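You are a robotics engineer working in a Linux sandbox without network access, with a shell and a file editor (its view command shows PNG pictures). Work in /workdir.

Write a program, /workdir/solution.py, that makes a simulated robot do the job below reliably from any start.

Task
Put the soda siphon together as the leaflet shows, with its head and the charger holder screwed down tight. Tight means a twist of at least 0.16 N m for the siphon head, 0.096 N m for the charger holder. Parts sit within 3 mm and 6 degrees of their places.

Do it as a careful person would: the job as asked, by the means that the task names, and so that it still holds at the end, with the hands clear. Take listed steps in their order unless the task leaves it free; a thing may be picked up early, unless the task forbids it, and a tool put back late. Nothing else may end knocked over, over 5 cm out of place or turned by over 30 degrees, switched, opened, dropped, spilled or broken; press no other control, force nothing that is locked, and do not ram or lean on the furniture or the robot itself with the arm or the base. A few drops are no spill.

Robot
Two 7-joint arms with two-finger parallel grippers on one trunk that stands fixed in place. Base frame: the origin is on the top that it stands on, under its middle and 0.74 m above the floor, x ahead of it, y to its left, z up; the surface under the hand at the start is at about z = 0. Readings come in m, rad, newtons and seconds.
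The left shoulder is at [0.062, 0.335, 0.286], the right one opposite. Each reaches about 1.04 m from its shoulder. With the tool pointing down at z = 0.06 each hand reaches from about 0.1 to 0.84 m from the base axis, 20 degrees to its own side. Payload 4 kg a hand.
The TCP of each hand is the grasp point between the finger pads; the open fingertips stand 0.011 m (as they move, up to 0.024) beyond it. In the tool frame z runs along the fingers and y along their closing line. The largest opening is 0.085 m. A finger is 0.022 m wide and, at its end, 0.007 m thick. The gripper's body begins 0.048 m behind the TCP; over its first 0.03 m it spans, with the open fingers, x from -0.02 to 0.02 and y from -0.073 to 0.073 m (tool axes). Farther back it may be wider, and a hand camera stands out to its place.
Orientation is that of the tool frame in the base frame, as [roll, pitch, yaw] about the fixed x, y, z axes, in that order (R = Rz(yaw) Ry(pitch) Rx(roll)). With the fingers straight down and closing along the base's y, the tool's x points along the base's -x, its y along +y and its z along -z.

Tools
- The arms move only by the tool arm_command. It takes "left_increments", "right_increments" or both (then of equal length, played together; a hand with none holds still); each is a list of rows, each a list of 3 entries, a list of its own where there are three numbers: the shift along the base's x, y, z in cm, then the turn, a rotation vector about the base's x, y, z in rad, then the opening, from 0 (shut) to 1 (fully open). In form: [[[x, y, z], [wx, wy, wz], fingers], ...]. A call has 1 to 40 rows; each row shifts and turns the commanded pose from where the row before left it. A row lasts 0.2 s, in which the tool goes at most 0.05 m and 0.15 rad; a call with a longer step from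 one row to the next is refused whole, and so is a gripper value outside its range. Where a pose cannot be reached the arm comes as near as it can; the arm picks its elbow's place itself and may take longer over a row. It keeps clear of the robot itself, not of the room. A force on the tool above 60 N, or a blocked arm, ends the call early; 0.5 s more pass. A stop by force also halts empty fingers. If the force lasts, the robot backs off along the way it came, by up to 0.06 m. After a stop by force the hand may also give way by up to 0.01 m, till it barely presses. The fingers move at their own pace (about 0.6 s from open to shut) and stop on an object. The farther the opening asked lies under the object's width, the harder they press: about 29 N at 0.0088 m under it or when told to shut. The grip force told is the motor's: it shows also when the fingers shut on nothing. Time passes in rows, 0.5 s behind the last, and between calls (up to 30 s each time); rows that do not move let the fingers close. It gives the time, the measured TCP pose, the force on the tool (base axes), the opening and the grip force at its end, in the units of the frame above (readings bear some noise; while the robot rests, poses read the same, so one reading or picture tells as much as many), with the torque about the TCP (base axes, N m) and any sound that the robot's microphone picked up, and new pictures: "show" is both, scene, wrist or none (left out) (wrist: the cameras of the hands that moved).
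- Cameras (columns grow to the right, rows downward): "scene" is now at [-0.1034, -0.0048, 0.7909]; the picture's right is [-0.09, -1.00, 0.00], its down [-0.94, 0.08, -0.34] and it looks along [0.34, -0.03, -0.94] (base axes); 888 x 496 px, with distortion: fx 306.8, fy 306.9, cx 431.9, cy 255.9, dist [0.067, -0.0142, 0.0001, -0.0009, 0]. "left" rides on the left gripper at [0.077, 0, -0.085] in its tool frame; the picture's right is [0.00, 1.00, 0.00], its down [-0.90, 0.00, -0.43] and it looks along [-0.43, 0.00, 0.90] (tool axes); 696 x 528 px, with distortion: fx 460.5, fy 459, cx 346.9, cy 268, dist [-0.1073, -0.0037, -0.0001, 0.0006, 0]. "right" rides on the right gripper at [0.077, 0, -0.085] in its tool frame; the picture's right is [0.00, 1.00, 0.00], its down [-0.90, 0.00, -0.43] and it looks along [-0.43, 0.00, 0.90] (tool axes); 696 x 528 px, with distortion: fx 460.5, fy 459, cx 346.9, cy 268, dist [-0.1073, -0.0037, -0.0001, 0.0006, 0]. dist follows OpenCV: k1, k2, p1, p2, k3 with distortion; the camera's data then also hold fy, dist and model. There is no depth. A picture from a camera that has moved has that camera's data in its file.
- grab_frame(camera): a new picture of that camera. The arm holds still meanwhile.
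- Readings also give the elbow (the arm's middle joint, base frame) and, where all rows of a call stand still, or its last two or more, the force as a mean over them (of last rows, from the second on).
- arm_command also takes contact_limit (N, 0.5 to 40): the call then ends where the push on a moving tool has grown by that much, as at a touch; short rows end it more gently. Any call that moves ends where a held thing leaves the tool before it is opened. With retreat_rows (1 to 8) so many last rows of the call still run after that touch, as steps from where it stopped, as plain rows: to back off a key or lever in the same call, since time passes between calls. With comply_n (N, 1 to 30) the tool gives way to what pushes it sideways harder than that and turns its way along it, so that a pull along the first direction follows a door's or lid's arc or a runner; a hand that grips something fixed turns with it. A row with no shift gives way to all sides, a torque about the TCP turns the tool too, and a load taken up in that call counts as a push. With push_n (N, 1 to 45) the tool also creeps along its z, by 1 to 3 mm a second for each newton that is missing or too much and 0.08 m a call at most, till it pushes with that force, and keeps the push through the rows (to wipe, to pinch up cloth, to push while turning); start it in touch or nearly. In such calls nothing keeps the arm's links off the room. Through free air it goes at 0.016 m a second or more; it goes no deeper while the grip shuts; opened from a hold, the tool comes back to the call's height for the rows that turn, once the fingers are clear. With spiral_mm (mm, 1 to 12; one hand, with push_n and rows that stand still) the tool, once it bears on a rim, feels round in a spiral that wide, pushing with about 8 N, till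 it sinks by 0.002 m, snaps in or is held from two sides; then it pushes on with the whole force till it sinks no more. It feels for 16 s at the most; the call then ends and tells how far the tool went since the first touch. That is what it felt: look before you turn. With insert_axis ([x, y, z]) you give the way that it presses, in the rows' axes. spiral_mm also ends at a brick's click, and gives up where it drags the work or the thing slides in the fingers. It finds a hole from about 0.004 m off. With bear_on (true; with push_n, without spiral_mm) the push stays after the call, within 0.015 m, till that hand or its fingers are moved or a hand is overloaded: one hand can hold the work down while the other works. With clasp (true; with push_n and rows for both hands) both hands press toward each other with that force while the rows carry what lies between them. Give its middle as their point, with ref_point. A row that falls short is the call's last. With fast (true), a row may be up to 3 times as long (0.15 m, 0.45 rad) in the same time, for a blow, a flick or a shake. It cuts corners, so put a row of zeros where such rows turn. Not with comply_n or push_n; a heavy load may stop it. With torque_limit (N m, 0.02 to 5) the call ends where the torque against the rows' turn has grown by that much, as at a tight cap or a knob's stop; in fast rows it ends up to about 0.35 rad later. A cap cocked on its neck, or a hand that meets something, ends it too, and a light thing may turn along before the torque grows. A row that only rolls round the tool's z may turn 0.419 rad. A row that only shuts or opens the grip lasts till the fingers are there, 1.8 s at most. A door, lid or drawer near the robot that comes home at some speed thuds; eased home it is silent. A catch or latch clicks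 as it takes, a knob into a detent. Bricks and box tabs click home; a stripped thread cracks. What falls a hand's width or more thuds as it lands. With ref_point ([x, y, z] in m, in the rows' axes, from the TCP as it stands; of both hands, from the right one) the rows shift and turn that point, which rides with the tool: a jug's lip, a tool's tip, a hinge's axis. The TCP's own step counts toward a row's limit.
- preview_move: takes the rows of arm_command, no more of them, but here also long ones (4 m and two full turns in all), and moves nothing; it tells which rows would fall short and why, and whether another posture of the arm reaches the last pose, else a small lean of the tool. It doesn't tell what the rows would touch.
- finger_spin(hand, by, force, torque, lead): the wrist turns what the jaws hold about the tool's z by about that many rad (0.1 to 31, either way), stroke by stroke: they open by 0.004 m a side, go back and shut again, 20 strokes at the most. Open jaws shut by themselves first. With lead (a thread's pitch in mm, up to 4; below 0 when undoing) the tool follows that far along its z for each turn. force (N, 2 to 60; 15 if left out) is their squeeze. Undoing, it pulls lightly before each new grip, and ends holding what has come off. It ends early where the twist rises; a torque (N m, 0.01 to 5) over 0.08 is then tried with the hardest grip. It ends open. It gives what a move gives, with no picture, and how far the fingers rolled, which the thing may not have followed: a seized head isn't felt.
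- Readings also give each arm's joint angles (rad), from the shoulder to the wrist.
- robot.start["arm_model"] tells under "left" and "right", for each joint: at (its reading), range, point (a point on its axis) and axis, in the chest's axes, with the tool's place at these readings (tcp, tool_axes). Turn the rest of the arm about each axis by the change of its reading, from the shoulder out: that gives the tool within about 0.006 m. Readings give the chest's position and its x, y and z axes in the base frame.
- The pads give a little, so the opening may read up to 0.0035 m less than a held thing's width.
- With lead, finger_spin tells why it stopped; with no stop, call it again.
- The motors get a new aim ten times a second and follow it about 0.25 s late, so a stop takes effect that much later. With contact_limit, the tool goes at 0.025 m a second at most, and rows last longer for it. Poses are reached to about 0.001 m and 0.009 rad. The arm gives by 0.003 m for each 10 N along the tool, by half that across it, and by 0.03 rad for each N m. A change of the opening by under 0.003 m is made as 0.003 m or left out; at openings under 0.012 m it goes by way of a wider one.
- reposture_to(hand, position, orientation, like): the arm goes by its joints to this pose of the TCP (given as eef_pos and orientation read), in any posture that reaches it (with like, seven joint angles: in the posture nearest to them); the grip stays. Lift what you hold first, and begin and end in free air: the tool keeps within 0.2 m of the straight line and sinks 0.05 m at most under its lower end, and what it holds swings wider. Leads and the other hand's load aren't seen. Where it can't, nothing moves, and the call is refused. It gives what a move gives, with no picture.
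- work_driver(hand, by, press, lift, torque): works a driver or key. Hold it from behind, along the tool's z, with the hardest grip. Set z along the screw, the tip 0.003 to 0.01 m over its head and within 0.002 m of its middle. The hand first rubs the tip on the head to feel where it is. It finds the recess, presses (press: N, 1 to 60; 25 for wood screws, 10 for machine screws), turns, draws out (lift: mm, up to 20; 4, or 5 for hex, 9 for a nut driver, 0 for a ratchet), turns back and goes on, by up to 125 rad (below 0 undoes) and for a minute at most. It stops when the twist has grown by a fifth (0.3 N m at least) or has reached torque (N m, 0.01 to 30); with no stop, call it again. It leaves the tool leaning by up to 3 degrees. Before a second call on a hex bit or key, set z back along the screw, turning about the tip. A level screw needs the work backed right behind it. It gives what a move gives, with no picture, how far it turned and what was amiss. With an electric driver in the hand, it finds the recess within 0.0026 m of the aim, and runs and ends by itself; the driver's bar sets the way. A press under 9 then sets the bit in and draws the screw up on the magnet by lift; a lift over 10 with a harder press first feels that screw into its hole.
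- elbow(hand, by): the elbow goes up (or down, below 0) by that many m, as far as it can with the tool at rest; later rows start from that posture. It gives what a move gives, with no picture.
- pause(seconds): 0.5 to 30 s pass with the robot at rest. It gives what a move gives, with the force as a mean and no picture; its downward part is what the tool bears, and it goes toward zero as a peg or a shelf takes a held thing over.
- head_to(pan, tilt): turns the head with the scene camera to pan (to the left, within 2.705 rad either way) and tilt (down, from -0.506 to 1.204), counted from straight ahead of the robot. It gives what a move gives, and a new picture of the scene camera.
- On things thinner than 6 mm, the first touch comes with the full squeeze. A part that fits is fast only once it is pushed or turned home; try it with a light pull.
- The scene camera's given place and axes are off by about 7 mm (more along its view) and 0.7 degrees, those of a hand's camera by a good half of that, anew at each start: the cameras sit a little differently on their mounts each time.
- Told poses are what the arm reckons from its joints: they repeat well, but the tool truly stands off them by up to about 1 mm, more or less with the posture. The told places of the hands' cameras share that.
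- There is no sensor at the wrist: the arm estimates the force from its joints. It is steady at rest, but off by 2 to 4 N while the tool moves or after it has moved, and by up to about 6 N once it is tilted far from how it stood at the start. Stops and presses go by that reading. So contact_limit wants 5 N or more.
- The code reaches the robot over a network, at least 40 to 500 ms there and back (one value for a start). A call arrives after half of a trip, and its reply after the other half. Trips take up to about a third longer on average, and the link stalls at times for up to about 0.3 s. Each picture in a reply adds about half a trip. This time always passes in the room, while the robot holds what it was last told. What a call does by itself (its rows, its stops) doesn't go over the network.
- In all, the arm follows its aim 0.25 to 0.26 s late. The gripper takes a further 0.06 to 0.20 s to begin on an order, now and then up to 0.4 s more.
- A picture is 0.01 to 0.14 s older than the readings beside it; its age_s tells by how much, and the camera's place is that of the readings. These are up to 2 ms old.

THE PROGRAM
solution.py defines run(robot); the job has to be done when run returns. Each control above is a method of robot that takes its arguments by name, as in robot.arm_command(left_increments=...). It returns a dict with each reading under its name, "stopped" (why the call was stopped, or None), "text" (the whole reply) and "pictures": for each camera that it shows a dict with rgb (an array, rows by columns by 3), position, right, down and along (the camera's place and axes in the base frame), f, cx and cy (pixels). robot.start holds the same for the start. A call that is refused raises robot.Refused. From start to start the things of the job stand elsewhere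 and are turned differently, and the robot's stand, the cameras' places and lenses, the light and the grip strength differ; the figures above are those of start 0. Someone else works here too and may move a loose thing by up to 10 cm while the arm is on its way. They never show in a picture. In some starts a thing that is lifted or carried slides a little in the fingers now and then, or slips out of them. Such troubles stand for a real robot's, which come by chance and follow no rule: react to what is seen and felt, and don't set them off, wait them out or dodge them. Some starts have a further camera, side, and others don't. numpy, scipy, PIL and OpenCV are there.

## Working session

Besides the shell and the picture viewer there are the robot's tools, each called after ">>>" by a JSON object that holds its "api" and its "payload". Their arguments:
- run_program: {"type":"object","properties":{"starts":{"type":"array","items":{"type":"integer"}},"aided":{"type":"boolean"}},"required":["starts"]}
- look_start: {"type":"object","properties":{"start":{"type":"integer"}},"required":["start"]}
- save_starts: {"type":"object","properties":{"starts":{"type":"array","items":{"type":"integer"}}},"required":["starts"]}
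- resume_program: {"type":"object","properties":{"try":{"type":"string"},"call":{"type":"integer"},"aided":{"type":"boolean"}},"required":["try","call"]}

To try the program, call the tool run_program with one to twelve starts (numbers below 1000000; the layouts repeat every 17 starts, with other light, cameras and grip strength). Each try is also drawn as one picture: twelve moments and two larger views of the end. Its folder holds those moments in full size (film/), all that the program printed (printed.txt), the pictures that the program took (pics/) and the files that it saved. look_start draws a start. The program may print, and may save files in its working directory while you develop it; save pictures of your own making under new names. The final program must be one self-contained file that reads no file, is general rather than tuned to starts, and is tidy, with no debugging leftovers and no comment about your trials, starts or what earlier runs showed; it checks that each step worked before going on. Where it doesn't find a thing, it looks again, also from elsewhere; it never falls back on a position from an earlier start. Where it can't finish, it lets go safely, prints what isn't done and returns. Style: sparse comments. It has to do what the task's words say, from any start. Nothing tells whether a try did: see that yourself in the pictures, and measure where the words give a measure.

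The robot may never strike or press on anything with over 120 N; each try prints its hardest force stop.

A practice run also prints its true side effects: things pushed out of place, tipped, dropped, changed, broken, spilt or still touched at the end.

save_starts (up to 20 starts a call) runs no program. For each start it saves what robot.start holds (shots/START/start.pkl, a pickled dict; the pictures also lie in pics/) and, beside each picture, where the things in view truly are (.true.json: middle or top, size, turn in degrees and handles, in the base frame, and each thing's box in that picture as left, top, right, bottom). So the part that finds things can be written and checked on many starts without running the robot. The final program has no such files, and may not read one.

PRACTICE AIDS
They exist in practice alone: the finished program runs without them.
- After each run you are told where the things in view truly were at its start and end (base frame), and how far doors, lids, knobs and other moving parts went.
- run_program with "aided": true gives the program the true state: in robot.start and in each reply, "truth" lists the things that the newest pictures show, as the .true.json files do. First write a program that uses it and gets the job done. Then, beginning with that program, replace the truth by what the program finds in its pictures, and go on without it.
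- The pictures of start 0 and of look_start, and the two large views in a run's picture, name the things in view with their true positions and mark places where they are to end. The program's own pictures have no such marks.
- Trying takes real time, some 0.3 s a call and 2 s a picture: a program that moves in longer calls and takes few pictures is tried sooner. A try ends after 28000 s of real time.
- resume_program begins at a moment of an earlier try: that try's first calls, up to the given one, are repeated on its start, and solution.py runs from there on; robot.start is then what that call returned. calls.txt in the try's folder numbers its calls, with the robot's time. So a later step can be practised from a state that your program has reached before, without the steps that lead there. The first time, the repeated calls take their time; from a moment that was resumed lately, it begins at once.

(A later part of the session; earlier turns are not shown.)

>>> {"api": "run_program", "payload": {"starts": [132,135,138,145,146,147,148,149,150,151,152,153]}}

```text
start 132: the program ran to its end; ended at 1043 s after 535 calls; force stops 0; side effects: none; picture: runs/032_start132/film.png
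truly, at the start (base frame, m): siphon bottle middle [0.101, -0.23, 0.085], turned -87.0 degrees; neck collar middle [0.199, 0.228, 0.015], turned -56.0 degrees; level sleeve middle [0.189, 0.306, 0.034], turned 110.0 degrees; riser tube middle [0.277, 0.203, 0.091], turned -89.0 degrees; rubber seal middle [0.252, -0.003, 0.014], turned -11.0 degrees; soda charger middle [0.293, -0.348, 0.042], turned 29.0 degrees; siphon head middle [0.114, -0.003, 0.025], turned -162.0 degrees; charger holder middle [0.222, -0.426, 0.027], turned -9.0 degrees; siphon leaflet middle [0.577, -0.441, 0.133], turned -90.0 degrees; green work board middle [0.301, -0.057, 0.035], turned -89.0 degrees
truly, at the end (base frame, m): siphon bottle middle [0.32, -0.149, 0.09], turned -80.0 degrees; neck collar middle [0.32, -0.148, 0.145], turned -113.0 degrees; siphon head middle [0.323, -0.148, 0.194], turned 13.0 degrees; charger holder middle [0.32, -0.149, 0.248], turned -131.0 degrees
 0.281] None t 886.3
    inspect holder [ -0.4  -0.2 216.2] tilt 0.2 spin 0 sup 0.69
   spin 1 None 6.283 4 tcp [ 0.32  -0.15   0.279] None t 920.2
    inspect holder [  0.3  -0.6 213.9] tilt 0.1 spin 0 sup 0.68
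   spin 1 None 6.283 4 tcp [ 0.321 -0.148  0.277] None t 954.3
    inspect holder [  0.1  -0.  212.2] tilt 0.2 spin 0 sup 0.70
   spin 1 None 6.283 4 tcp [ 0.321 -0.149  0.276] None t 988.2
    inspect holder [  0.4  -0.1 210.1] tilt 0.2 spin 0 sup 0.68
   spin 1 the twist at the wrist rose to the torque asked for 0.035 2 tcp [ 0.321 -0.149  0.276] None t 1001.1
    inspect holder [ -0.5   0.6 210. ] tilt 0.1 spin 0 sup 0.69
   spin 1 the twist at the wrist rose to the torque asked for 0.035 2 tcp [ 0.321 -0.149  0.276] None t 1013.6
    inspect holder [  0.2   0.2 210.1] tilt 0.2 spin 0 sup 0.67
    inspect holder [ -0.2  -0.2 208.5] tilt 0.3 spin -0 sup 0.73
    presence holder 0.97
DUMP holder 1038.2 calls 532
The siphon is put together, with head and charger holder tight.

start 135: the program ran to its end; ended at 2905 s after 1212 calls; force stops 0; side effects: none; picture: runs/032_start135/film.png
truly, at the start (base frame, m): siphon bottle middle [0.224, 0.182, 0.09], turned -21.0 degrees; neck collar middle [0.232, 0.386, 0.015], turned -159.0 degrees; level sleeve middle [0.105, 0.092, 0.025], turned 70.0 degrees; riser tube middle [0.287, 0.282, 0.091], turned -90.0 degrees; rubber seal middle [0.221, 0.304, 0.014], turned -22.0 degrees; soda charger middle [0.296, -0.28, 0.042], turned 144.0 degrees; siphon head middle [0.183, -0.176, 0.034], turned 10.0 degrees; charger holder middle [0.145, -0.047, 0.026], turned 96.0 degrees; green work board middle [0.307, 0.022, 0.035], turned -90.0 degrees
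truly, at the end (base frame, m): siphon bottle middle [0.324, 0.023, 0.09], turned -25.0 degrees; neck collar middle [0.324, 0.023, 0.145], turned -96.0 degrees; level sleeve middle [0.056, 0.035, 0.016], turned 11.0 degrees; riser tube middle [0.287, 0.282, 0.091], turned -90.0 degrees; rubber seal middle [0.221, 0.304, 0.014], turned -22.0 degrees; soda charger middle [0.296, -0.28, 0.042], turned 144.0 degrees; siphon head middle [0.183, -0.176, 0.034], turned 10.0 degrees; charger holder middle [0.145, -0.047, 0.026], turned 96.0 degrees
?']
   spot ['sleeve?']
   spot [('sleeve', [0.058, 0.036, 0.019], 0.27)]
  reach sleeve right lean 90.0 spare 0.02 cost 15.7 t 2729.6
   spot ['sleeve?']
SETBACK Setback the sleeve is not where it was t 2739.3 calls 1146 ['pick', 'take', 'g', 'reach', 'look_at', 'forget']
   spot ['sleeve?']
   spot ['sleeve?']
   spot ['sleeve?']
   spot ['sleeve?']
   spot ['sleeve?']
   spot ['sleeve?']
   spot ['sleeve?']
   spot ['sleeve?']
   spot ['sleeve?']
   spot ['sleeve?']
   spot ['sleeve?']
   spot ['sleeve?']
   spot ['sleeve?']
   spot ['sleeve?']
   spot ['sleeve?']
   spot ['sleeve?']
   spot ['sleeve?']
   spot ['sleeve?']
   spot ['sleeve?']
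   spot [('sleeve', [0.057, 0.036, 0.019], 0.27)]
  reach sleeve right lean -90.0 spare 0.02 cost 15.9 t 2884.5
   spot ['sleeve?']
SETBACK Setback the sleeve is not where it was t 2897.8 calls 1210 ['pick', 'take', 'g', 'reach', 'look_at', 'forget']
Stopped: the sleeve is not where it was.
Not done: sleeve, tube, seal, head, charger, holder.

start 138: the program ran to its end; ended at 3716 s after 1913 calls; force stops 0; side effects: none; picture: runs/032_start138/film.png
truly, at the start (base frame, m): siphon bottle middle [0.126, -0.187, 0.081], turned 178.0 degrees; neck collar middle [0.288, 0.066, 0.015], turned -130.0 degrees; level sleeve middle [0.303, 0.28, 0.034], turned 80.0 degrees; riser tube middle [0.337, 0.182, 0.091], turned -90.0 degrees; rubber seal middle [0.188, 0.141, 0.011], turned -150.0 degrees; soda charger middle [0.312, -0.388, 0.042], turned -143.0 degrees; siphon head middle [0.293, -0.297, 0.034], turned 23.0 degrees; charger holder middle [0.165, -0.087, 0.018], turned -108.0 degrees; siphon leaflet middle [0.633, -0.433, 0.133], turned -92.0 degrees; green work board middle [0.357, -0.078, 0.035], turned -90.0 degrees
truly, at the end (base frame, m): siphon bottle middle [0.374, -0.075, 0.09], turned 178.0 degrees; neck collar middle [0.374, -0.075, 0.145], turned -131.0 degrees; soda charger middle [0.374, -0.075, 0.238], turned 178.0 degrees; siphon head middle [0.371, -0.073, 0.194], turned 147.0 degrees; charger holder middle [0.732, -0.037, 0.018], turned 0.0 degrees
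truly, parts that move: door lever turns from 0 (shut) to 40 (open) degrees: -0 at the start, -0 to -0 on the way, -0 at the end
holder?']
   spot ['holder?']
   spot ['holder?']
   spot ['holder?']
   spot ['holder?']
   spot ['holder?']
   spot ['holder?']
   spot ['holder?']
   spot ['holder?']
   spot ['holder?']
   spot ['holder?']
   spot ['holder?']
   spot ['holder?']
   spot ['holder?']
   spot ['holder?']
   spot [('holder', [0.226, 0.352, 0.018], -0.02)]
  reach holder left lean 110.0 spare 0.009 cost 10.0 t 3666.4
   spot ['holder?']
SETBACK Setback the holder is not where it was t 3674.4 calls 1894 ['pick', 'take', 'g', 'reach', 'look_at', 'forget']
   spot [('holder', [0.221, 0.352, 0.018], 0.01)]
  reach holder right lean 35.0 spare 0.02 cost 5.0 t 3688.2
SETBACK Setback no room at the holder t 3701.9 calls 1901 ['pick', 'take', 'g', 'reach']
  reach holder right lean 45.0 spare 0.02 cost 5.8 t 3701.9
   spot ['holder?']
SETBACK Setback the holder is not where it was t 3704.5 calls 1904 ['pick', 'take', 'g', 'reach', 'look_at', 'forget']
Stopped: the holder is not where it was.
Not done: holder.

start 145: the program ran to its end; ended at 1113 s after 437 calls; force stops 0; side effects: none; picture: runs/032_start145/film.png
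truly, at the start (base frame, m): siphon bottle middle [0.252, 0.042, 0.09], turned -40.0 degrees; neck collar middle [0.223, 0.207, 0.015], turned 178.0 degrees; level sleeve middle [0.117, 0.164, 0.016], turned 86.0 degrees; riser tube middle [0.287, 0.382, 0.091], turned -90.0 degrees; rubber seal middle [0.24, 0.457, 0.014], turned 76.0 degrees; soda charger middle [0.286, -0.25, 0.042], turned 33.0 degrees; siphon head middle [0.134, -0.042, 0.026], turned 73.0 degrees; charger holder middle [0.162, 0.091, 0.027], turned -102.0 degrees; green work board middle [0.307, 0.122, 0.035], turned -90.0 degrees
truly, at the end (base frame, m): siphon bottle middle [0.254, 0.046, 0.09], turned -52.0 degrees; neck collar middle [0.254, 0.046, 0.145], turned 151.0 degrees; siphon head middle [0.25, 0.045, 0.194], turned -170.0 degrees; charger holder middle [0.254, 0.046, 0.248], turned 50.0 degrees
1 0.043 0.282] None t 947.0
    inspect holder [  0.3   0.3 215.7] tilt 0.1 spin -0 sup 0.78
   spin 1 None 6.283 4 tcp [0.251 0.044 0.28 ] None t 983.0
    inspect holder [ -0.1  -0.  213.7] tilt 0.1 spin -0 sup 0.78
   spin 1 None 6.283 4 tcp [0.252 0.043 0.278] None t 1017.6
    inspect holder [  0.    0.2 211.7] tilt 0.1 spin -0 sup 0.77
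   spin 1 None 6.283 4 tcp [0.252 0.043 0.276] None t 1053.4
    inspect holder [ -0.3  -0.2 209.7] tilt 0.1 spin -0 sup 0.76
   spin 1 the twist at the wrist rose to the torque asked for 0.035 2 tcp [0.251 0.044 0.276] None t 1066.7
    inspect holder [  1.2   0.9 209.8] tilt 0.1 spin -0 sup 0.77
   spin 1 the twist at the wrist rose to the torque asked for 0.035 2 tcp [0.251 0.044 0.277] None t 1080.1
    inspect holder [  1.4   1.4 209.7] tilt 0.1 spin -0 sup 0.76
    inspect holder [  0.   -0.4 208.5] tilt 0.5 spin -0 sup 0.75
    presence holder 1.01
DUMP holder 1106.7 calls 435
The siphon is put together, with head and charger holder tight.

start 146: the program ran to its end; ended at 925 s after 455 calls; force stops 0; side effects: none; picture: runs/032_start146/film.png
truly, at the start (base frame, m): siphon bottle middle [0.305, 0.067, 0.09], turned 149.0 degrees; neck collar middle [0.223, 0.251, 0.015], turned -27.0 degrees; level sleeve middle [0.302, 0.343, 0.034], turned 28.0 degrees; riser tube middle [0.337, 0.232, 0.091], turned -90.0 degrees; rubber seal middle [0.168, 0.076, 0.005], turned -65.0 degrees; soda charger middle [0.321, -0.364, 0.042], turned 127.0 degrees; siphon head middle [0.164, -0.165, 0.025], turned -155.0 degrees; charger holder middle [0.161, -0.077, 0.018], turned -14.0 degrees; green work board middle [0.357, -0.028, 0.035], turned -90.0 degrees; siphon leaflet middle [0.636, -0.42, 0.133], turned -90.0 degrees
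truly, at the end (base frame, m): siphon bottle middle [0.306, 0.07, 0.09], turned 147.0 degrees; neck collar middle [0.306, 0.071, 0.145], turned -51.0 degrees; siphon head middle [0.306, 0.073, 0.194], turned 90.0 degrees; charger holder middle [0.306, 0.07, 0.248], turned -84.0 degrees
 3 tcp [0.306 0.071 0.281] None t 767.9
    inspect holder [ -2.3  -1.4 216.5] tilt 0.2 spin 0 sup 0.69
   spin 1 None 6.283 3 tcp [0.307 0.071 0.28 ] None t 801.0
    inspect holder [  0.1   0.4 214.4] tilt 0.2 spin 0 sup 0.68
   spin 1 None 6.283 4 tcp [0.306 0.071 0.277] None t 836.5
    inspect holder [ -0.1  -0.4 212.3] tilt 0.3 spin 0 sup 0.67
   spin 1 None 6.283 4 tcp [0.308 0.071 0.275] None t 871.5
    inspect holder [ -0.1  -0.  210.2] tilt 0.2 spin 0 sup 0.68
   spin 1 the twist at the wrist rose to the torque asked for 0.035 2 tcp [0.307 0.07  0.275] None t 883.9
    inspect holder [  0.3  -0.4 210.3] tilt 0.3 spin 0 sup 0.67
   spin 1 the twist at the wrist rose to the torque asked for 0.035 2 tcp [0.307 0.07  0.275] None t 896.2
    inspect holder [ -0.3  -0.2 210.2] tilt 0.2 spin 0 sup 0.71
    inspect holder [  0.5  -0.8 207.8] tilt 0.2 spin 0 sup 0.56
    presence holder 0.77
DUMP holder 920.4 calls 452
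The siphon is put together, with head and charger holder tight.

start 147: the program ran to its end; ended at 1052 s after 508 calls; force stops 0; side effects: none; picture: runs/032_start147/film.png
truly, at the start (base frame, m): siphon bottle middle [0.113, -0.061, 0.081], turned 34.0 degrees; neck collar middle [0.175, 0.265, 0.01], turned -96.0 degrees; level sleeve middle [0.294, 0.424, 0.034], turned -75.0 degrees; riser tube middle [0.337, 0.332, 0.091], turned -90.0 degrees; rubber seal middle [0.229, 0.052, 0.014], turned -29.0 degrees; soda charger middle [0.317, 0.021, 0.042], turned 82.0 degrees; siphon head middle [0.247, -0.329, 0.033], turned -112.0 degrees; charger holder middle [0.14, -0.142, 0.018], turned -49.0 degrees; siphon leaflet middle [0.627, -0.318, 0.133], turned -90.0 degrees; green work board middle [0.357, 0.072, 0.035], turned -90.0 degrees
truly, at the end (base frame, m): siphon bottle middle [0.384, -0.075, 0.09], turned 47.0 degrees; neck collar middle [0.385, -0.075, 0.145], turned 118.0 degrees; siphon head middle [0.386, -0.073, 0.194], turned 56.0 degrees; charger holder middle [0.384, -0.075, 0.248], turned -34.0 degrees
] None t 897.8
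    inspect holder [  0.   -0.  215.5] tilt 0.1 spin -0 sup 0.70
   spin 1 None 6.283 3 tcp [ 0.384 -0.075  0.279] None t 931.3
    inspect holder [ -0.    0.1 213.2] tilt 0.1 spin -0 sup 0.70
   spin 1 None 6.283 3 tcp [ 0.385 -0.074  0.277] None t 964.5
    inspect holder [ -0.1   0.1 211.4] tilt 0.0 spin -0 sup 0.69
   spin 1 None 6.283 3 tcp [ 0.384 -0.076  0.275] None t 998.8
    inspect holder [ -0.1  -0.1 209.3] tilt 0.0 spin -0 sup 0.70
   spin 1 the twist at the wrist rose to the torque asked for 0.035 2 tcp [ 0.384 -0.075  0.276] None t 1011.2
    inspect holder [ -0.4   0.  209.3] tilt 0.0 spin -0 sup 0.68
   spin 1 the twist at the wrist rose to the torque asked for 0.035 2 tcp [ 0.384 -0.076  0.276] None t 1023.8
    inspect holder [  0.1  -0.  209.2] tilt 0.1 spin -0 sup 0.64
    inspect holder [ -0.   -0.7 208.2] tilt 0.3 spin -0 sup 0.71
    presence holder 0.95
DUMP holder 1047.6 calls 504
The siphon is put together, with head and charger holder tight.

start 148: the program ran to its end; ended at 1148 s after 512 calls; force stops 0; side effects: none; picture: runs/032_start148/film.png
truly, at the start (base frame, m): siphon bottle middle [0.07, -0.196, 0.081], turned 47.0 degrees; neck collar middle [0.099, 0.205, 0.006], turned -176.0 degrees; level sleeve middle [0.229, 0.261, 0.034], turned 103.0 degrees; riser tube middle [0.287, 0.282, 0.091], turned -90.0 degrees; rubber seal middle [0.219, 0.381, 0.014], turned 5.0 degrees; soda charger middle [0.348, -0.294, 0.042], turned -118.0 degrees; siphon head middle [0.171, 0.046, 0.034], turned -38.0 degrees; charger holder middle [0.257, -0.343, 0.027], turned -60.0 degrees; green work board middle [0.307, 0.022, 0.035], turned -90.0 degrees
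truly, at the end (base frame, m): siphon bottle middle [0.325, -0.067, 0.09], turned 47.0 degrees; neck collar middle [0.325, -0.067, 0.145], turned 177.0 degrees; siphon head middle [0.326, -0.064, 0.194], turned 64.0 degrees; charger holder middle [0.325, -0.067, 0.248], turned -55.0 degrees
one t 991.5
    inspect holder [  0.3  -0.1 216.3] tilt 0.2 spin -0 sup 0.72
   spin 1 None 6.283 4 tcp [ 0.324 -0.068  0.28 ] None t 1026.6
    inspect holder [  0.2   0.2 214.6] tilt 0.1 spin -0 sup 0.72
   spin 1 None 6.283 4 tcp [ 0.324 -0.068  0.277] None t 1060.7
    inspect holder [  0.1   0.3 212.4] tilt 0.1 spin -0 sup 0.71
   spin 1 None 6.283 4 tcp [ 0.324 -0.068  0.277] None t 1095.9
    inspect holder [  0.1  -0.1 210.2] tilt 0.1 spin -0 sup 0.72
   spin 1 the twist at the wrist rose to the torque asked for 0.035 2 tcp [ 0.325 -0.068  0.277] None t 1109.0
    inspect holder [ -0.2  -0.2 210.5] tilt 0.1 spin -0 sup 0.72
   spin 1 the twist at the wrist rose to the torque asked for 0.035 2 tcp [ 0.325 -0.068  0.277] None t 1121.9
    inspect holder [  0.2  -0.  210.3] tilt 0.1 spin -0 sup 0.72
    inspect holder [  0.   -0.6 208.2] tilt 0.6 spin -0 sup 0.72
    presence holder 0.97
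DUMP holder 1143.1 calls 510
The siphon is put together, with head and charger holder tight.

start 149: the program ran to its end; ended at 1074 s after 556 calls; force stops 0; side effects: none; picture: runs/032_start149/film.png
truly, at the start (base frame, m): siphon bottle middle [0.101, -0.23, 0.085], turned -87.0 degrees; neck collar middle [0.199, 0.228, 0.015], turned -56.0 degrees; level sleeve middle [0.189, 0.306, 0.034], turned 110.0 degrees; riser tube middle [0.277, 0.203, 0.091], turned -89.0 degrees; rubber seal middle [0.252, -0.003, 0.014], turned -11.0 degrees; soda charger middle [0.293, -0.348, 0.042], turned 29.0 degrees; siphon head middle [0.114, -0.003, 0.025], turned -162.0 degrees; charger holder middle [0.222, -0.426, 0.027], turned -9.0 degrees; siphon leaflet middle [0.577, -0.441, 0.133], turned -90.0 degrees; green work board middle [0.301, -0.057, 0.035], turned -89.0 degrees
truly, at the end (base frame, m): siphon bottle middle [0.321, -0.145, 0.09], turned -94.0 degrees; neck collar middle [0.321, -0.146, 0.145], turned -117.0 degrees; siphon head middle [0.324, -0.145, 0.194], turned 11.0 degrees; charger holder middle [0.321, -0.145, 0.248], turned -128.0 degrees
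 None t 922.2
    inspect holder [  0.4   0.5 215.7] tilt 0.1 spin -0 sup 0.76
   spin 1 None 6.283 4 tcp [ 0.32  -0.147  0.279] None t 955.9
    inspect holder [ -0.   -0.1 213.6] tilt 0.1 spin -0 sup 0.76
   spin 1 None 6.283 4 tcp [ 0.32  -0.147  0.277] None t 989.5
    inspect holder [  0.    0.3 211.7] tilt 0.1 spin -0 sup 0.76
   spin 1 None 6.283 4 tcp [ 0.32  -0.146  0.275] None t 1024.3
    inspect holder [  0.2   0.2 209.7] tilt 0.1 spin -0 sup 0.75
   spin 1 the twist at the wrist rose to the torque asked for 0.035 2 tcp [ 0.32  -0.146  0.275] None t 1036.8
    inspect holder [ -0.4   0.3 210. ] tilt 0.1 spin -0 sup 0.72
   spin 1 the twist at the wrist rose to the torque asked for 0.035 2 tcp [ 0.32  -0.146  0.275] None t 1049.1
    inspect holder [  0.2   0.1 209.8] tilt 0.1 spin -0 sup 0.72
    inspect holder [ -0.   -0.2 208.5] tilt 0.3 spin -0 sup 0.79
    presence holder 1.03
DUMP holder 1069.2 calls 553
The siphon is put together, with head and charger holder tight.

start 150: the program ran to its end; ended at 914 s after 467 calls; force stops 0; side effects: none; picture: runs/032_start150/film.png
truly, at the start (base frame, m): siphon bottle middle [0.16, -0.046, 0.085], turned -87.0 degrees; neck collar middle [0.259, -0.114, 0.015], turned 67.0 degrees; level sleeve middle [0.161, -0.126, 0.025], turned 152.0 degrees; riser tube middle [0.337, 0.132, 0.091], turned -90.0 degrees; rubber seal middle [0.217, 0.265, 0.014], turned -121.0 degrees; soda charger middle [0.325, -0.27, 0.042], turned -23.0 degrees; siphon head middle [0.167, -0.275, 0.025], turned -124.0 degrees; charger holder middle [0.313, -0.322, 0.027], turned -7.0 degrees; green work board middle [0.357, -0.128, 0.035], turned -90.0 degrees
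truly, at the end (base frame, m): siphon bottle middle [0.316, 0.011, 0.09], turned -67.0 degrees; neck collar middle [0.315, 0.01, 0.145], turned 165.0 degrees; level sleeve middle [0.315, 0.01, 0.154], turned -169.0 degrees; siphon head middle [0.313, 0.013, 0.194], turned 144.0 degrees; charger holder middle [0.316, 0.011, 0.248], turned -139.0 degrees
 lean 0.0 spare 0.02 cost 0.5 t 728.6
    inspect holder [  1.3  -0.2 218. ] tilt 0.1 spin -0 sup 0.71
   spin 1 None 6.283 3 tcp [0.316 0.01  0.281] None t 760.2
    inspect holder [ -2.6   0.5 216. ] tilt 0.3 spin 0 sup 0.71
   spin 1 None 6.283 3 tcp [0.316 0.011 0.28 ] None t 793.7
    inspect holder [ -0.4   0.2 214.2] tilt 0.4 spin 0 sup 0.73
   spin 1 None 6.283 3 tcp [0.316 0.01  0.278] None t 826.9
    inspect holder [  0.   -0.3 212.2] tilt 0.3 spin 0 sup 0.71
   spin 1 the twist at the wrist rose to the torque asked for 5.62 4 tcp [0.316 0.01  0.277] None t 869.9
    inspect holder [  0.8  -1.2 210. ] tilt 0.1 spin 0 sup 0.65
   spin 1 the twist at the wrist rose to the torque asked for 0.017 2 tcp [0.316 0.01  0.277] None t 882.1
    inspect holder [ -0.3   0.1 209.9] tilt 0.1 spin -0 sup 0.62
    inspect holder [ -0.4   0.2 208.5] tilt 0.2 spin -0 sup 0.65
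    presence holder 0.88
DUMP holder 909.5 calls 465
The siphon is put together, with head and charger holder tight.

start 151: the program ran to its end; ended at 1006 s after 454 calls; force stops 0; side effects: none; picture: runs/032_start151/film.png
truly, at the start (base frame, m): siphon bottle middle [0.246, -0.112, 0.09], turned -57.0 degrees; neck collar middle [0.228, 0.028, 0.015], turned -49.0 degrees; level sleeve middle [0.187, 0.123, 0.034], turned -54.0 degrees; riser tube middle [0.287, 0.182, 0.091], turned -90.0 degrees; rubber seal middle [0.204, 0.272, 0.014], turned -132.0 degrees; soda charger middle [0.336, -0.347, 0.042], turned 104.0 degrees; siphon head middle [0.103, -0.104, 0.025], turned -103.0 degrees; charger holder middle [0.212, -0.221, 0.027], turned 145.0 degrees; green work board middle [0.307, -0.078, 0.035], turned -90.0 degrees; siphon leaflet middle [0.577, -0.468, 0.133], turned -90.0 degrees
truly, at the end (base frame, m): siphon bottle middle [0.246, -0.103, 0.09], turned -51.0 degrees; neck collar middle [0.247, -0.102, 0.145], turned -73.0 degrees; siphon head middle [0.246, -0.099, 0.194], turned 94.0 degrees; charger holder middle [0.246, -0.103, 0.248], turned -77.0 degrees
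 cost 0.4 t 810.5
    inspect holder [  1.6   0.  217.9] tilt 0.1 spin -0 sup 0.69
   spin 1 None 6.283 4 tcp [ 0.243 -0.104  0.281] None t 853.0
    inspect holder [  0.3  -0.  215.7] tilt 0.2 spin -0 sup 0.69
   spin 1 None 6.283 4 tcp [ 0.244 -0.104  0.279] None t 887.1
    inspect holder [ -0.    0.1 214.1] tilt 0.3 spin -0 sup 0.67
   spin 1 None 6.283 4 tcp [ 0.244 -0.105  0.276] None t 921.3
    inspect holder [  0.   -0.1 212.2] tilt 0.3 spin -0 sup 0.67
   spin 1 the twist at the wrist rose to the torque asked for 5.725 5 tcp [ 0.244 -0.104  0.275] None t 964.8
    inspect holder [ -1.    2.3 209.6] tilt 0.1 spin 0 sup 0.74
   spin 1 the twist at the wrist rose to the torque asked for 0.035 2 tcp [ 0.244 -0.104  0.275] None t 977.6
    inspect holder [  1.5   1.2 209.8] tilt 0.1 spin -0 sup 0.74
    inspect holder [  0.1  -0.6 208.3] tilt 0.7 spin -0 sup 0.73
    presence holder 0.96
DUMP holder 1000.9 calls 452
The siphon is put together, with head and charger holder tight.

start 152: the program ran to its end; ended at 1027 s after 472 calls; force stops 0; side effects: none; picture: runs/032_start152/film.png
truly, at the start (base frame, m): siphon bottle middle [0.224, 0.182, 0.09], turned -21.0 degrees; neck collar middle [0.232, 0.386, 0.015], turned -159.0 degrees; level sleeve middle [0.105, 0.092, 0.025], turned 70.0 degrees; riser tube middle [0.287, 0.282, 0.091], turned -90.0 degrees; rubber seal middle [0.221, 0.304, 0.014], turned -22.0 degrees; soda charger middle [0.296, -0.28, 0.042], turned 144.0 degrees; siphon head middle [0.183, -0.176, 0.034], turned 10.0 degrees; charger holder middle [0.145, -0.047, 0.026], turned 96.0 degrees; green work board middle [0.307, 0.022, 0.035], turned -90.0 degrees
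truly, at the end (base frame, m): siphon bottle middle [0.325, 0.026, 0.09], turned -17.0 degrees; neck collar middle [0.326, 0.026, 0.145], turned -6.0 degrees; siphon head middle [0.322, 0.025, 0.194], turned -155.0 degrees; charger holder middle [0.325, 0.026, 0.248], turned -107.0 degrees
 lean 0.0 spare 0.02 cost 0.6 t 832.5
    inspect holder [  0.7   0.2 217.3] tilt 0.1 spin -0 sup 0.73
   spin 1 None 6.283 4 tcp [0.325 0.026 0.282] None t 875.0
    inspect holder [  0.    0.3 215.4] tilt 0.0 spin 0 sup 0.73
   spin 1 None 6.283 4 tcp [0.326 0.026 0.281] None t 908.9
    inspect holder [ -0.1  -0.  213.6] tilt 0.0 spin 0 sup 0.73
   spin 1 None 6.283 4 tcp [0.324 0.027 0.279] None t 942.9
    inspect holder [  0.3  -0.  211.4] tilt 0.0 spin 0 sup 0.74
   spin 1 the twist at the wrist rose to the torque asked for 5.707 5 tcp [0.325 0.027 0.277] None t 986.6
    inspect holder [ -0.9   0.8 209.4] tilt 0.2 spin 0 sup 0.75
   spin 1 the twist at the wrist rose to the torque asked for 0.035 2 tcp [0.325 0.027 0.278] None t 999.5
    inspect holder [ -0.   -0.1 209.4] tilt 0.2 spin 0 sup 0.77
    inspect holder [ -0.    0.2 208.6] tilt 0.4 spin 0 sup 0.77
    presence holder 1.02
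DUMP holder 1022.3 calls 470
The siphon is put together, with head and charger holder tight.

start 153: the program ran to its end; ended at 948 s after 433 calls; force stops 0; side effects: none; picture: runs/032_start153/film.png
truly, at the start (base frame, m): siphon bottle middle [0.237, 0.035, 0.09], turned -127.0 degrees; neck collar middle [0.207, 0.147, 0.015], turned -90.0 degrees; level sleeve middle [0.111, 0.183, 0.017], turned -74.0 degrees; riser tube middle [0.287, 0.282, 0.091], turned -90.0 degrees; rubber seal middle [0.062, 0.227, 0.005], turned -118.0 degrees; soda charger middle [0.265, -0.262, 0.042], turned -79.0 degrees; siphon head middle [0.19, -0.164, 0.034], turned 95.0 degrees; charger holder middle [0.094, 0.003, 0.018], turned 118.0 degrees; green work board middle [0.307, 0.022, 0.035], turned -90.0 degrees
truly, at the end (base frame, m): siphon bottle middle [0.238, 0.035, 0.09], turned -125.0 degrees; neck collar middle [0.238, 0.035, 0.145], turned -84.0 degrees; siphon head middle [0.235, 0.033, 0.194], turned -153.0 degrees; charger holder middle [0.238, 0.035, 0.248], turned -65.0 degrees
[0.237 0.036 0.282] None t 791.7
    inspect holder [ -0.    0.  215.8] tilt 0.1 spin -0 sup 0.80
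   spin 1 None 6.283 4 tcp [0.236 0.036 0.281] None t 825.5
    inspect holder [  0.   -0.2 214. ] tilt 0.1 spin -0 sup 0.78
   spin 1 None 6.283 4 tcp [0.237 0.035 0.28 ] None t 860.6
    inspect holder [  0.1   0.3 212. ] tilt 0.0 spin -0 sup 0.76
   spin 1 None 6.283 4 tcp [0.237 0.036 0.279] None t 896.6
    inspect holder [  0.2   0.  210. ] tilt 0.0 spin -0 sup 0.78
   spin 1 the twist at the wrist rose to the torque asked for 0.035 2 tcp [0.237 0.036 0.279] None t 909.1
    inspect holder [  0.4  -0.4 209.9] tilt 0.1 spin -0 sup 0.78
   spin 1 the twist at the wrist rose to the torque asked for 0.017 2 tcp [0.238 0.036 0.279] None t 921.4
    inspect holder [ -0.2  -0.8 210.1] tilt 0.1 spin -0 sup 0.79
    inspect holder [  0.3   0.4 208.4] tilt 0.8 spin -0 sup 0.71
    presence holder 0.95
DUMP holder 943.2 calls 429
The siphon is put together, with head and charger holder tight.
```

```bash
cd /workdir; for s in 135 138; do echo == $s; grep -vE "meas|inspect|presence|watch|spin|\?'\]$" runs/032_start$s/printed.txt | cut -c1-170 | awk -v s=$s '(s==135 && NR>5 && NR<40) || (s==138 && /holder/ && n++<34)'; done; for d in runs/032*; do echo $d $(grep -c "left the tool.*sound" $d/printed.txt) $(grep -c "left the fingers" $d/printed.txt) $(grep -c SETBACK $d/printed.txt); done
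```

```text
== 135
   held collar sup 0.72 moved 0.3 lean 35.1 w 0.053 22.4
DUMP collar 176.9 calls 95
  reach sleeve right lean 0.0 spare 0.02 cost 1.1 t 176.9
SETBACK Setback the sleeve has left the fingers t 194.8 calls 105 ['pick', 'take', 'holding_shot']
   spot [('sleeve', [0.057, 0.036, 0.019], 0.24)]
  reach sleeve right lean 90.0 spare 0.02 cost 9.6 t 334.3
SETBACK Setback the sleeve is not where it was t 342.8 calls 172 ['pick', 'take', 'g', 'reach', 'look_at', 'forget']
   spot [('sleeve', [0.058, 0.036, 0.02], 0.3)]
  reach sleeve right lean -90.0 spare 0.02 cost 10.0 t 373.9
SETBACK Setback the sleeve is not where it was t 384.6 calls 190 ['pick', 'take', 'g', 'reach', 'look_at', 'forget']
   spot [('sleeve', [0.062, 0.031, 0.017], 0.13)]
  reach sleeve left lean -90.0 spare 0.02 cost 9.1 t 580.2
SETBACK Setback the sleeve is not where it was t 590.6 calls 273 ['pick', 'take', 'g', 'reach', 'look_at', 'forget']
   spot [('sleeve', [0.058, 0.036, 0.019], 0.27)]
  reach sleeve right lean 90.0 spare 0.02 cost 11.2 t 749.7
SETBACK Setback the sleeve is not where it was t 759.3 calls 344 ['pick', 'take', 'g', 'reach', 'look_at', 'forget']
   spot [('sleeve', [-0.131, -0.273, 0.026], -0.37)]
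  reach sleeve right lean -135.0 spare 0.02 cost 9.5 t 777.8
SETBACK Setback the sleeve is not where it was t 788.5 calls 357 ['pick', 'take', 'g', 'reach', 'look_at', 'forget']
   spot [('sleeve', [0.168, -0.386, 0.024], -0.12)]
  reach sleeve right lean 135.0 spare 0.02 cost 9.9 t 811.5
SETBACK Setback the sleeve is not where it was t 821.1 calls 370 ['pick', 'take', 'g', 'reach', 'look_at', 'forget']
   spot [('sleeve', [0.061, 0.031, 0.017], 0.11)]
  reach sleeve left lean 90.0 spare 0.02 cost 9.6 t 951.4
SETBACK Setback the sleeve is not where it was t 971.3 calls 433 ['pick', 'take', 'g', 'reach', 'look_at', 'forget']
   spot [('sleeve', [0.058, 0.036, 0.019], 0.26)]
  reach sleeve right lean -90.0 spare 0.02 cost 11.3 t 1122.5
SETBACK Setback the sleeve is not where it was t 1136.3 calls 496 ['pick', 'take', 'g', 'reach', 'look_at', 'forget']
   spot [('sleeve', [0.059, 0.035, 0.017], 0.12)]
  reach sleeve left lean -90.0 spare 0.02 cost 10.9 t 1315.6
SETBACK Setback the sleeve is not where it was t 1327.7 calls 573 ['pick', 'take', 'g', 'reach', 'look_at', 'forget']
   spot [('sleeve', [0.059, 0.035, 0.017], 0.12)]
  reach sleeve left lean 90.0 spare 0.02 cost 11.1 t 1501.4
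SETBACK Setback the sleeve is not where it was t 1515.7 calls 653 ['pick', 'take', 'g', 'reach', 'look_at', 'forget']
== 138
  reach holder right lean 110.0 spare 0.02 cost 8.3 t 612.6
   held holder sup 0.56 moved 1.0 lean 110.1 w 0.036 25.2
   held holder sup 0.40 moved 0.1 lean 110.0 w 0.036 25.8
SETBACK Setback the holder needs another grip t 651.2 calls 379 ['seat']
  reach holder right lean 60.0 spare 0.02 cost 3.5 t 651.2
   held holder sup 0.46 moved 0.5 lean 58.8 w 0.0357 25.8
   spot [('holder', [0.23, 0.338, 0.018], -0.0)]
  reach holder left lean 45.0 spare 0.02 cost 3.1 t 1039.4
SETBACK Setback the holder is not where it was t 1059.1 calls 559 ['pick', 'take', 'g', 'reach', 'look_at', 'forget']
   spot [('holder', [0.23, 0.482, 0.018], -0.01)]
  reach holder left lean -75.0 spare 0.009 cost 10.6 t 1299.9
SETBACK Setback the holder is not where it was t 1305.3 calls 687 ['pick', 'take', 'g', 'reach', 'look_at', 'forget']
   spot [('holder', [0.23, 0.482, 0.018], -0.01)]
  reach holder left lean 75.0 spare 0.009 cost 10.9 t 1557.2
SETBACK Setback the holder is not where it was t 1570.4 calls 819 ['pick', 'take', 'g', 'reach', 'look_at', 'forget']
   spot [('holder', [0.23, 0.338, 0.018], -0.0)]
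  reach holder left lean 45.0 spare 0.02 cost 4.7 t 1580.4
SETBACK Setback the holder is not where it was t 1600.5 calls 830 ['pick', 'take', 'g', 'reach', 'look_at', 'forget']
   spot [('holder', [0.23, 0.482, 0.018], -0.01)]
  reach holder right lean 75.0 spare 0.009 cost 12.0 t 1845.2
SETBACK Setback the holder is not where it was t 1855.5 calls 963 ['pick', 'take', 'g', 'reach', 'look_at', 'forget']
   spot [('holder', [0.231, 0.481, 0.019], 0.04)]
  reach holder left lean 60.0 spare 0.009 cost 6.3 t 2112.2
SETBACK Setback the holder is not where it was t 2125.7 calls 1096 ['pick', 'take', 'g', 'reach', 'look_at', 'forget']
   spot [('holder', [0.169, 0.482, 0.018], -0.03)]
  reach holder right lean -75.0 spare 0.009 cost 12.2 t 2379.3
SETBACK Setback the holder is not where it was t 2394.6 calls 1230 ['pick', 'take', 'g', 'reach', 'look_at', 'forget']
   spot [('holder', [0.227, 0.481, 0.019], -0.04)]
  reach holder right lean -110.0 spare 0.009 cost 14.0 t 2639.9
SETBACK Setback the holder is not where it was t 2648.8 calls 1363 ['pick', 'take', 'g', 'reach', 'look_at', 'forget']
   spot [('holder', [0.242, 0.337, 0.024], -0.28)]
  reach holder left lean 60.0 spare 0.02 cost 6.5 t 2775.9
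SETBACK Setback the holder is not where it was t 2787.4 calls 1424 ['pick', 'take', 'g', 'reach', 'look_at', 'forget']
   spot [('holder', [0.227, 0.352, 0.018], -0.03)]
runs/032_start132 2 0 8
runs/032_start135 0 1 20
runs/032_start138 1 0 20
runs/032_start145 0 1 2
runs/032_start146 0 0 2
runs/032_start147 2 1 6
runs/032_start148 0 0 3
runs/032_start149 2 0 8
runs/032_start150 1 0 1
runs/032_start151 1 0 4
runs/032_start152 0 0 2
runs/032_start153 0 0 2
```

View /workdir/runs/032_start135/film.png

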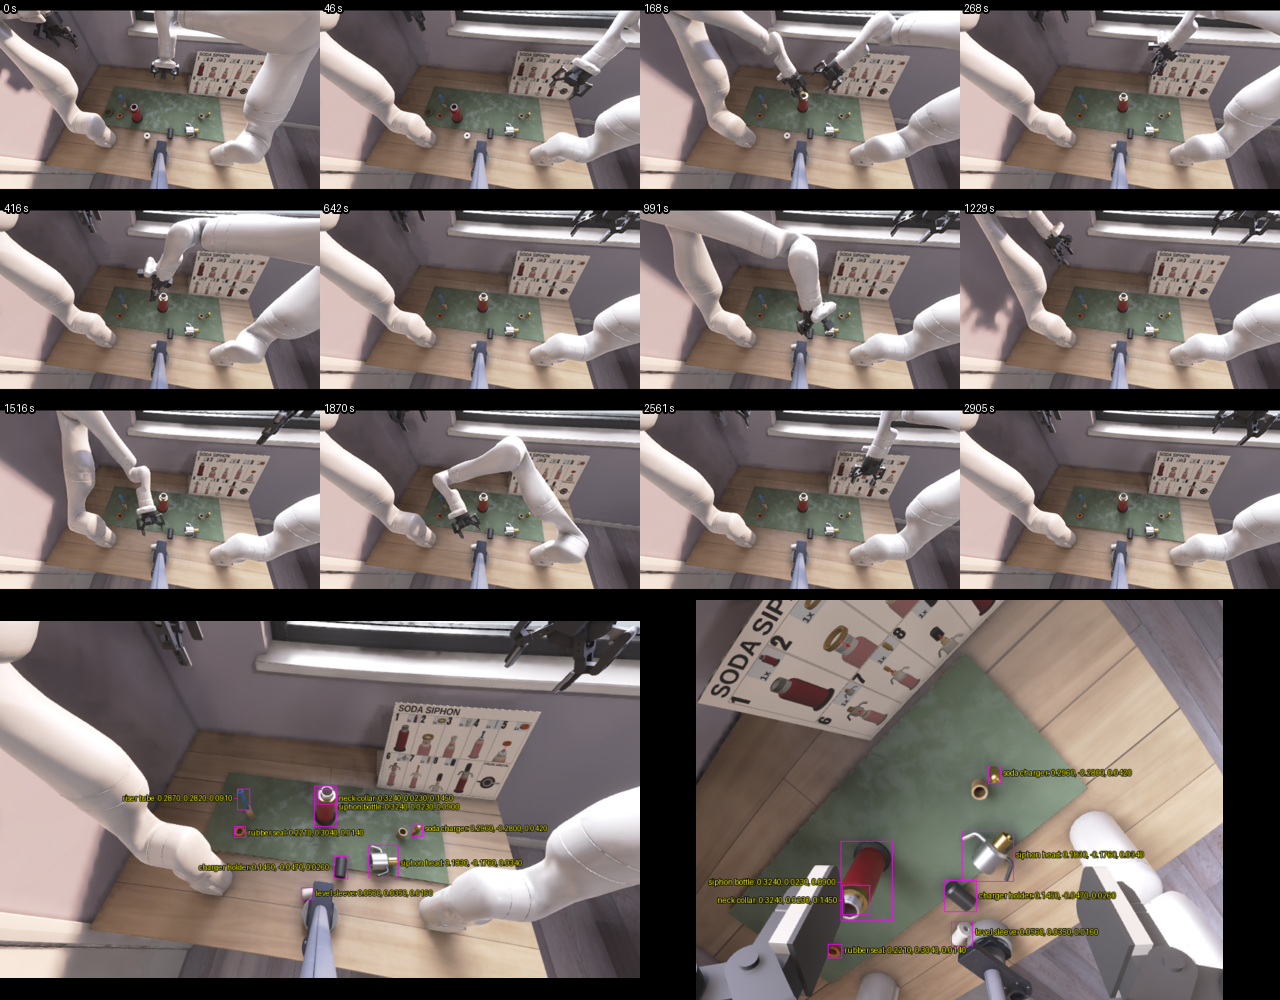

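```bash
cd /workdir; grep -nE "left the tool|held holder|SETBACK" runs/032_start138/printed.txt | cut -c1-220 | sed -n 1,12p; ls runs/032_start135/ov_* | wc -l; ls runs/032_start135/pics | sed -n '20,60p' | grep png | tr '\n' ' '; cat dev/ovs.py; cat dev/pairs.py; sed -n 100,108p runs/032_start135/calls.txt | cut -c1-200; sed -n 166,173p runs/032_start135/calls.txt | cut -c1-200
```

```text
103:   held holder sup 0.56 moved 1.0 lean 110.1 w 0.036 25.2
104:   held holder sup 0.40 moved 0.1 lean 110.0 w 0.036 25.8
106:SETBACK Setback the holder needs another grip t 651.2 calls 379 ['seat']
108:   held holder sup 0.46 moved 0.5 lean 58.8 w 0.0357 25.8
109:      ! reposture_to stopped (right hand): the held thing left the tool; the commanded pose is now the measured one sound None t 686.4
110:SETBACK Setback stopped (right hand): the held thing left the tool; the commanded pose is now the measured one t 686.4 calls 397 ['seat', 'bring', 'swing_load', 'go', 'travel', 'swing_to', 'swing_to', 'swing_to']
162:SETBACK Setback the holder is not where it was t 1059.1 calls 559 ['pick', 'take', 'g', 'reach', 'look_at', 'forget']
207:SETBACK Setback the holder is not where it was t 1305.3 calls 687 ['pick', 'take', 'g', 'reach', 'look_at', 'forget']
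252:SETBACK Setback the holder is not where it was t 1570.4 calls 819 ['pick', 'take', 'g', 'reach', 'look_at', 'forget']
257:SETBACK Setback the holder is not where it was t 1600.5 calls 830 ['pick', 'take', 'g', 'reach', 'look_at', 'forget']
302:SETBACK Setback the holder is not where it was t 1855.5 calls 963 ['pick', 'take', 'g', 'reach', 'look_at', 'forget']
347:SETBACK Setback the holder is not where it was t 2125.7 calls 1096 ['pick', 'take', 'g', 'reach', 'look_at', 'forget']
42
016_left.png 019_left.png 023_left.png 028_right.png 031_right.png 033_right.png 034_right.png 038_right.png 041_right.png 045_right.png 049_left.png 052_left.png 058_left.png 062_left.png 070_left.png 075_left.png 078_left.png 084_left.png 090_left.png 094_left.png 095_right.png import sys,glob,cv2,numpy as np
# ovs.py run:a-b run:a-b ...
ims=[]
for arg in sys.argv[1:]:
    run,rs=arg.split(':'); d=sorted(glob.glob(f'/workdir/runs/{run}*'))[0]
    for r in rs.split(','):
        a,b=(r.split('-')+[r])[:2]
        ims+=[cv2.imread(f'{d}/ov_{i:03d}.jpg') for i in range(int(a),int(b)+1)]
ims=[i for i in ims if i is not None]; cols=min(5,len(ims))
while len(ims)%cols: ims.append(ims[0]*0)
cv2.imwrite('/workdir/pics/a.png',np.vstack([np.hstack(ims[i:i+cols]) for i in range(0,len(ims),cols)]))
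from off import *
import re
def frames(run):
    d=glob.glob(f'/workdir/runs/{run}*')[0]
    calls=[l.split() for l in open(d+'/calls.txt') if l[0].isdigit()]
    grabs=[int(c[0]) for c in calls if c[3] in('grab_frame','head_to')]
    pics=[f for f in sorted(glob.glob(d+'/pics/*.png'),key=lambda f:int(f.split('/')[-1].split('_')[0])) if not f.split('/')[-1].startswith('000')]
    assert len(grabs)==len(pics),(len(grabs),len(pics))
    return d,dict(zip(grabs,pics))
def shots_at(job,files,openings):
    P=[pic(f) for f in files]; H=[f[:-4].split('_')[-1] for f in files]; T=[told_eye(p)@MOUNT.inv() for p in P]; out=[]
    for p,h,t in zip(P,H,T):
        scr=Shape()
        for tt,op in zip(T,openings): scr+=finger_screen(op).at(tt)+Shape(rod(tt.along(-0.05).p*1000,tt.along(-0.25).p*1000,40))
        s=Shot(p,t@job.mount[h],scr,t); s.gains=job.gains[h]; out.append(s)
    return out
if __name__=='__main__':
    for s in range(100,112):
        d,F=frames(f'021_start{s}'); txt=open(d+'/printed.txt').read()
        print(s,[(m[0],m[1],[F[c].split('/')[-1] for c in sorted(F) if c<=int(m[1])][-2:]) for m in re.findall(r'DUMP (\w+) [\d.]+ calls (\d+)',txt)])
100 188.5 s grab_frame
101 190.0 s arm_command
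102 192.2 s arm_command
103 193.6 s arm_command
104 194.8 s arm_command
105 195.1 s grab_frame
106 196.5 s arm_command
107 198.1 s arm_command
108 199.1 s reposture_to
166 330.6 s reposture_to
167 330.8 s grab_frame
168 334.3 s reposture_to
169 334.6 s grab_frame
170 339.4 s reposture_to
171 342.8 s reposture_to
172 343.1 s grab_frame
173 345.5 s reposture_to
```

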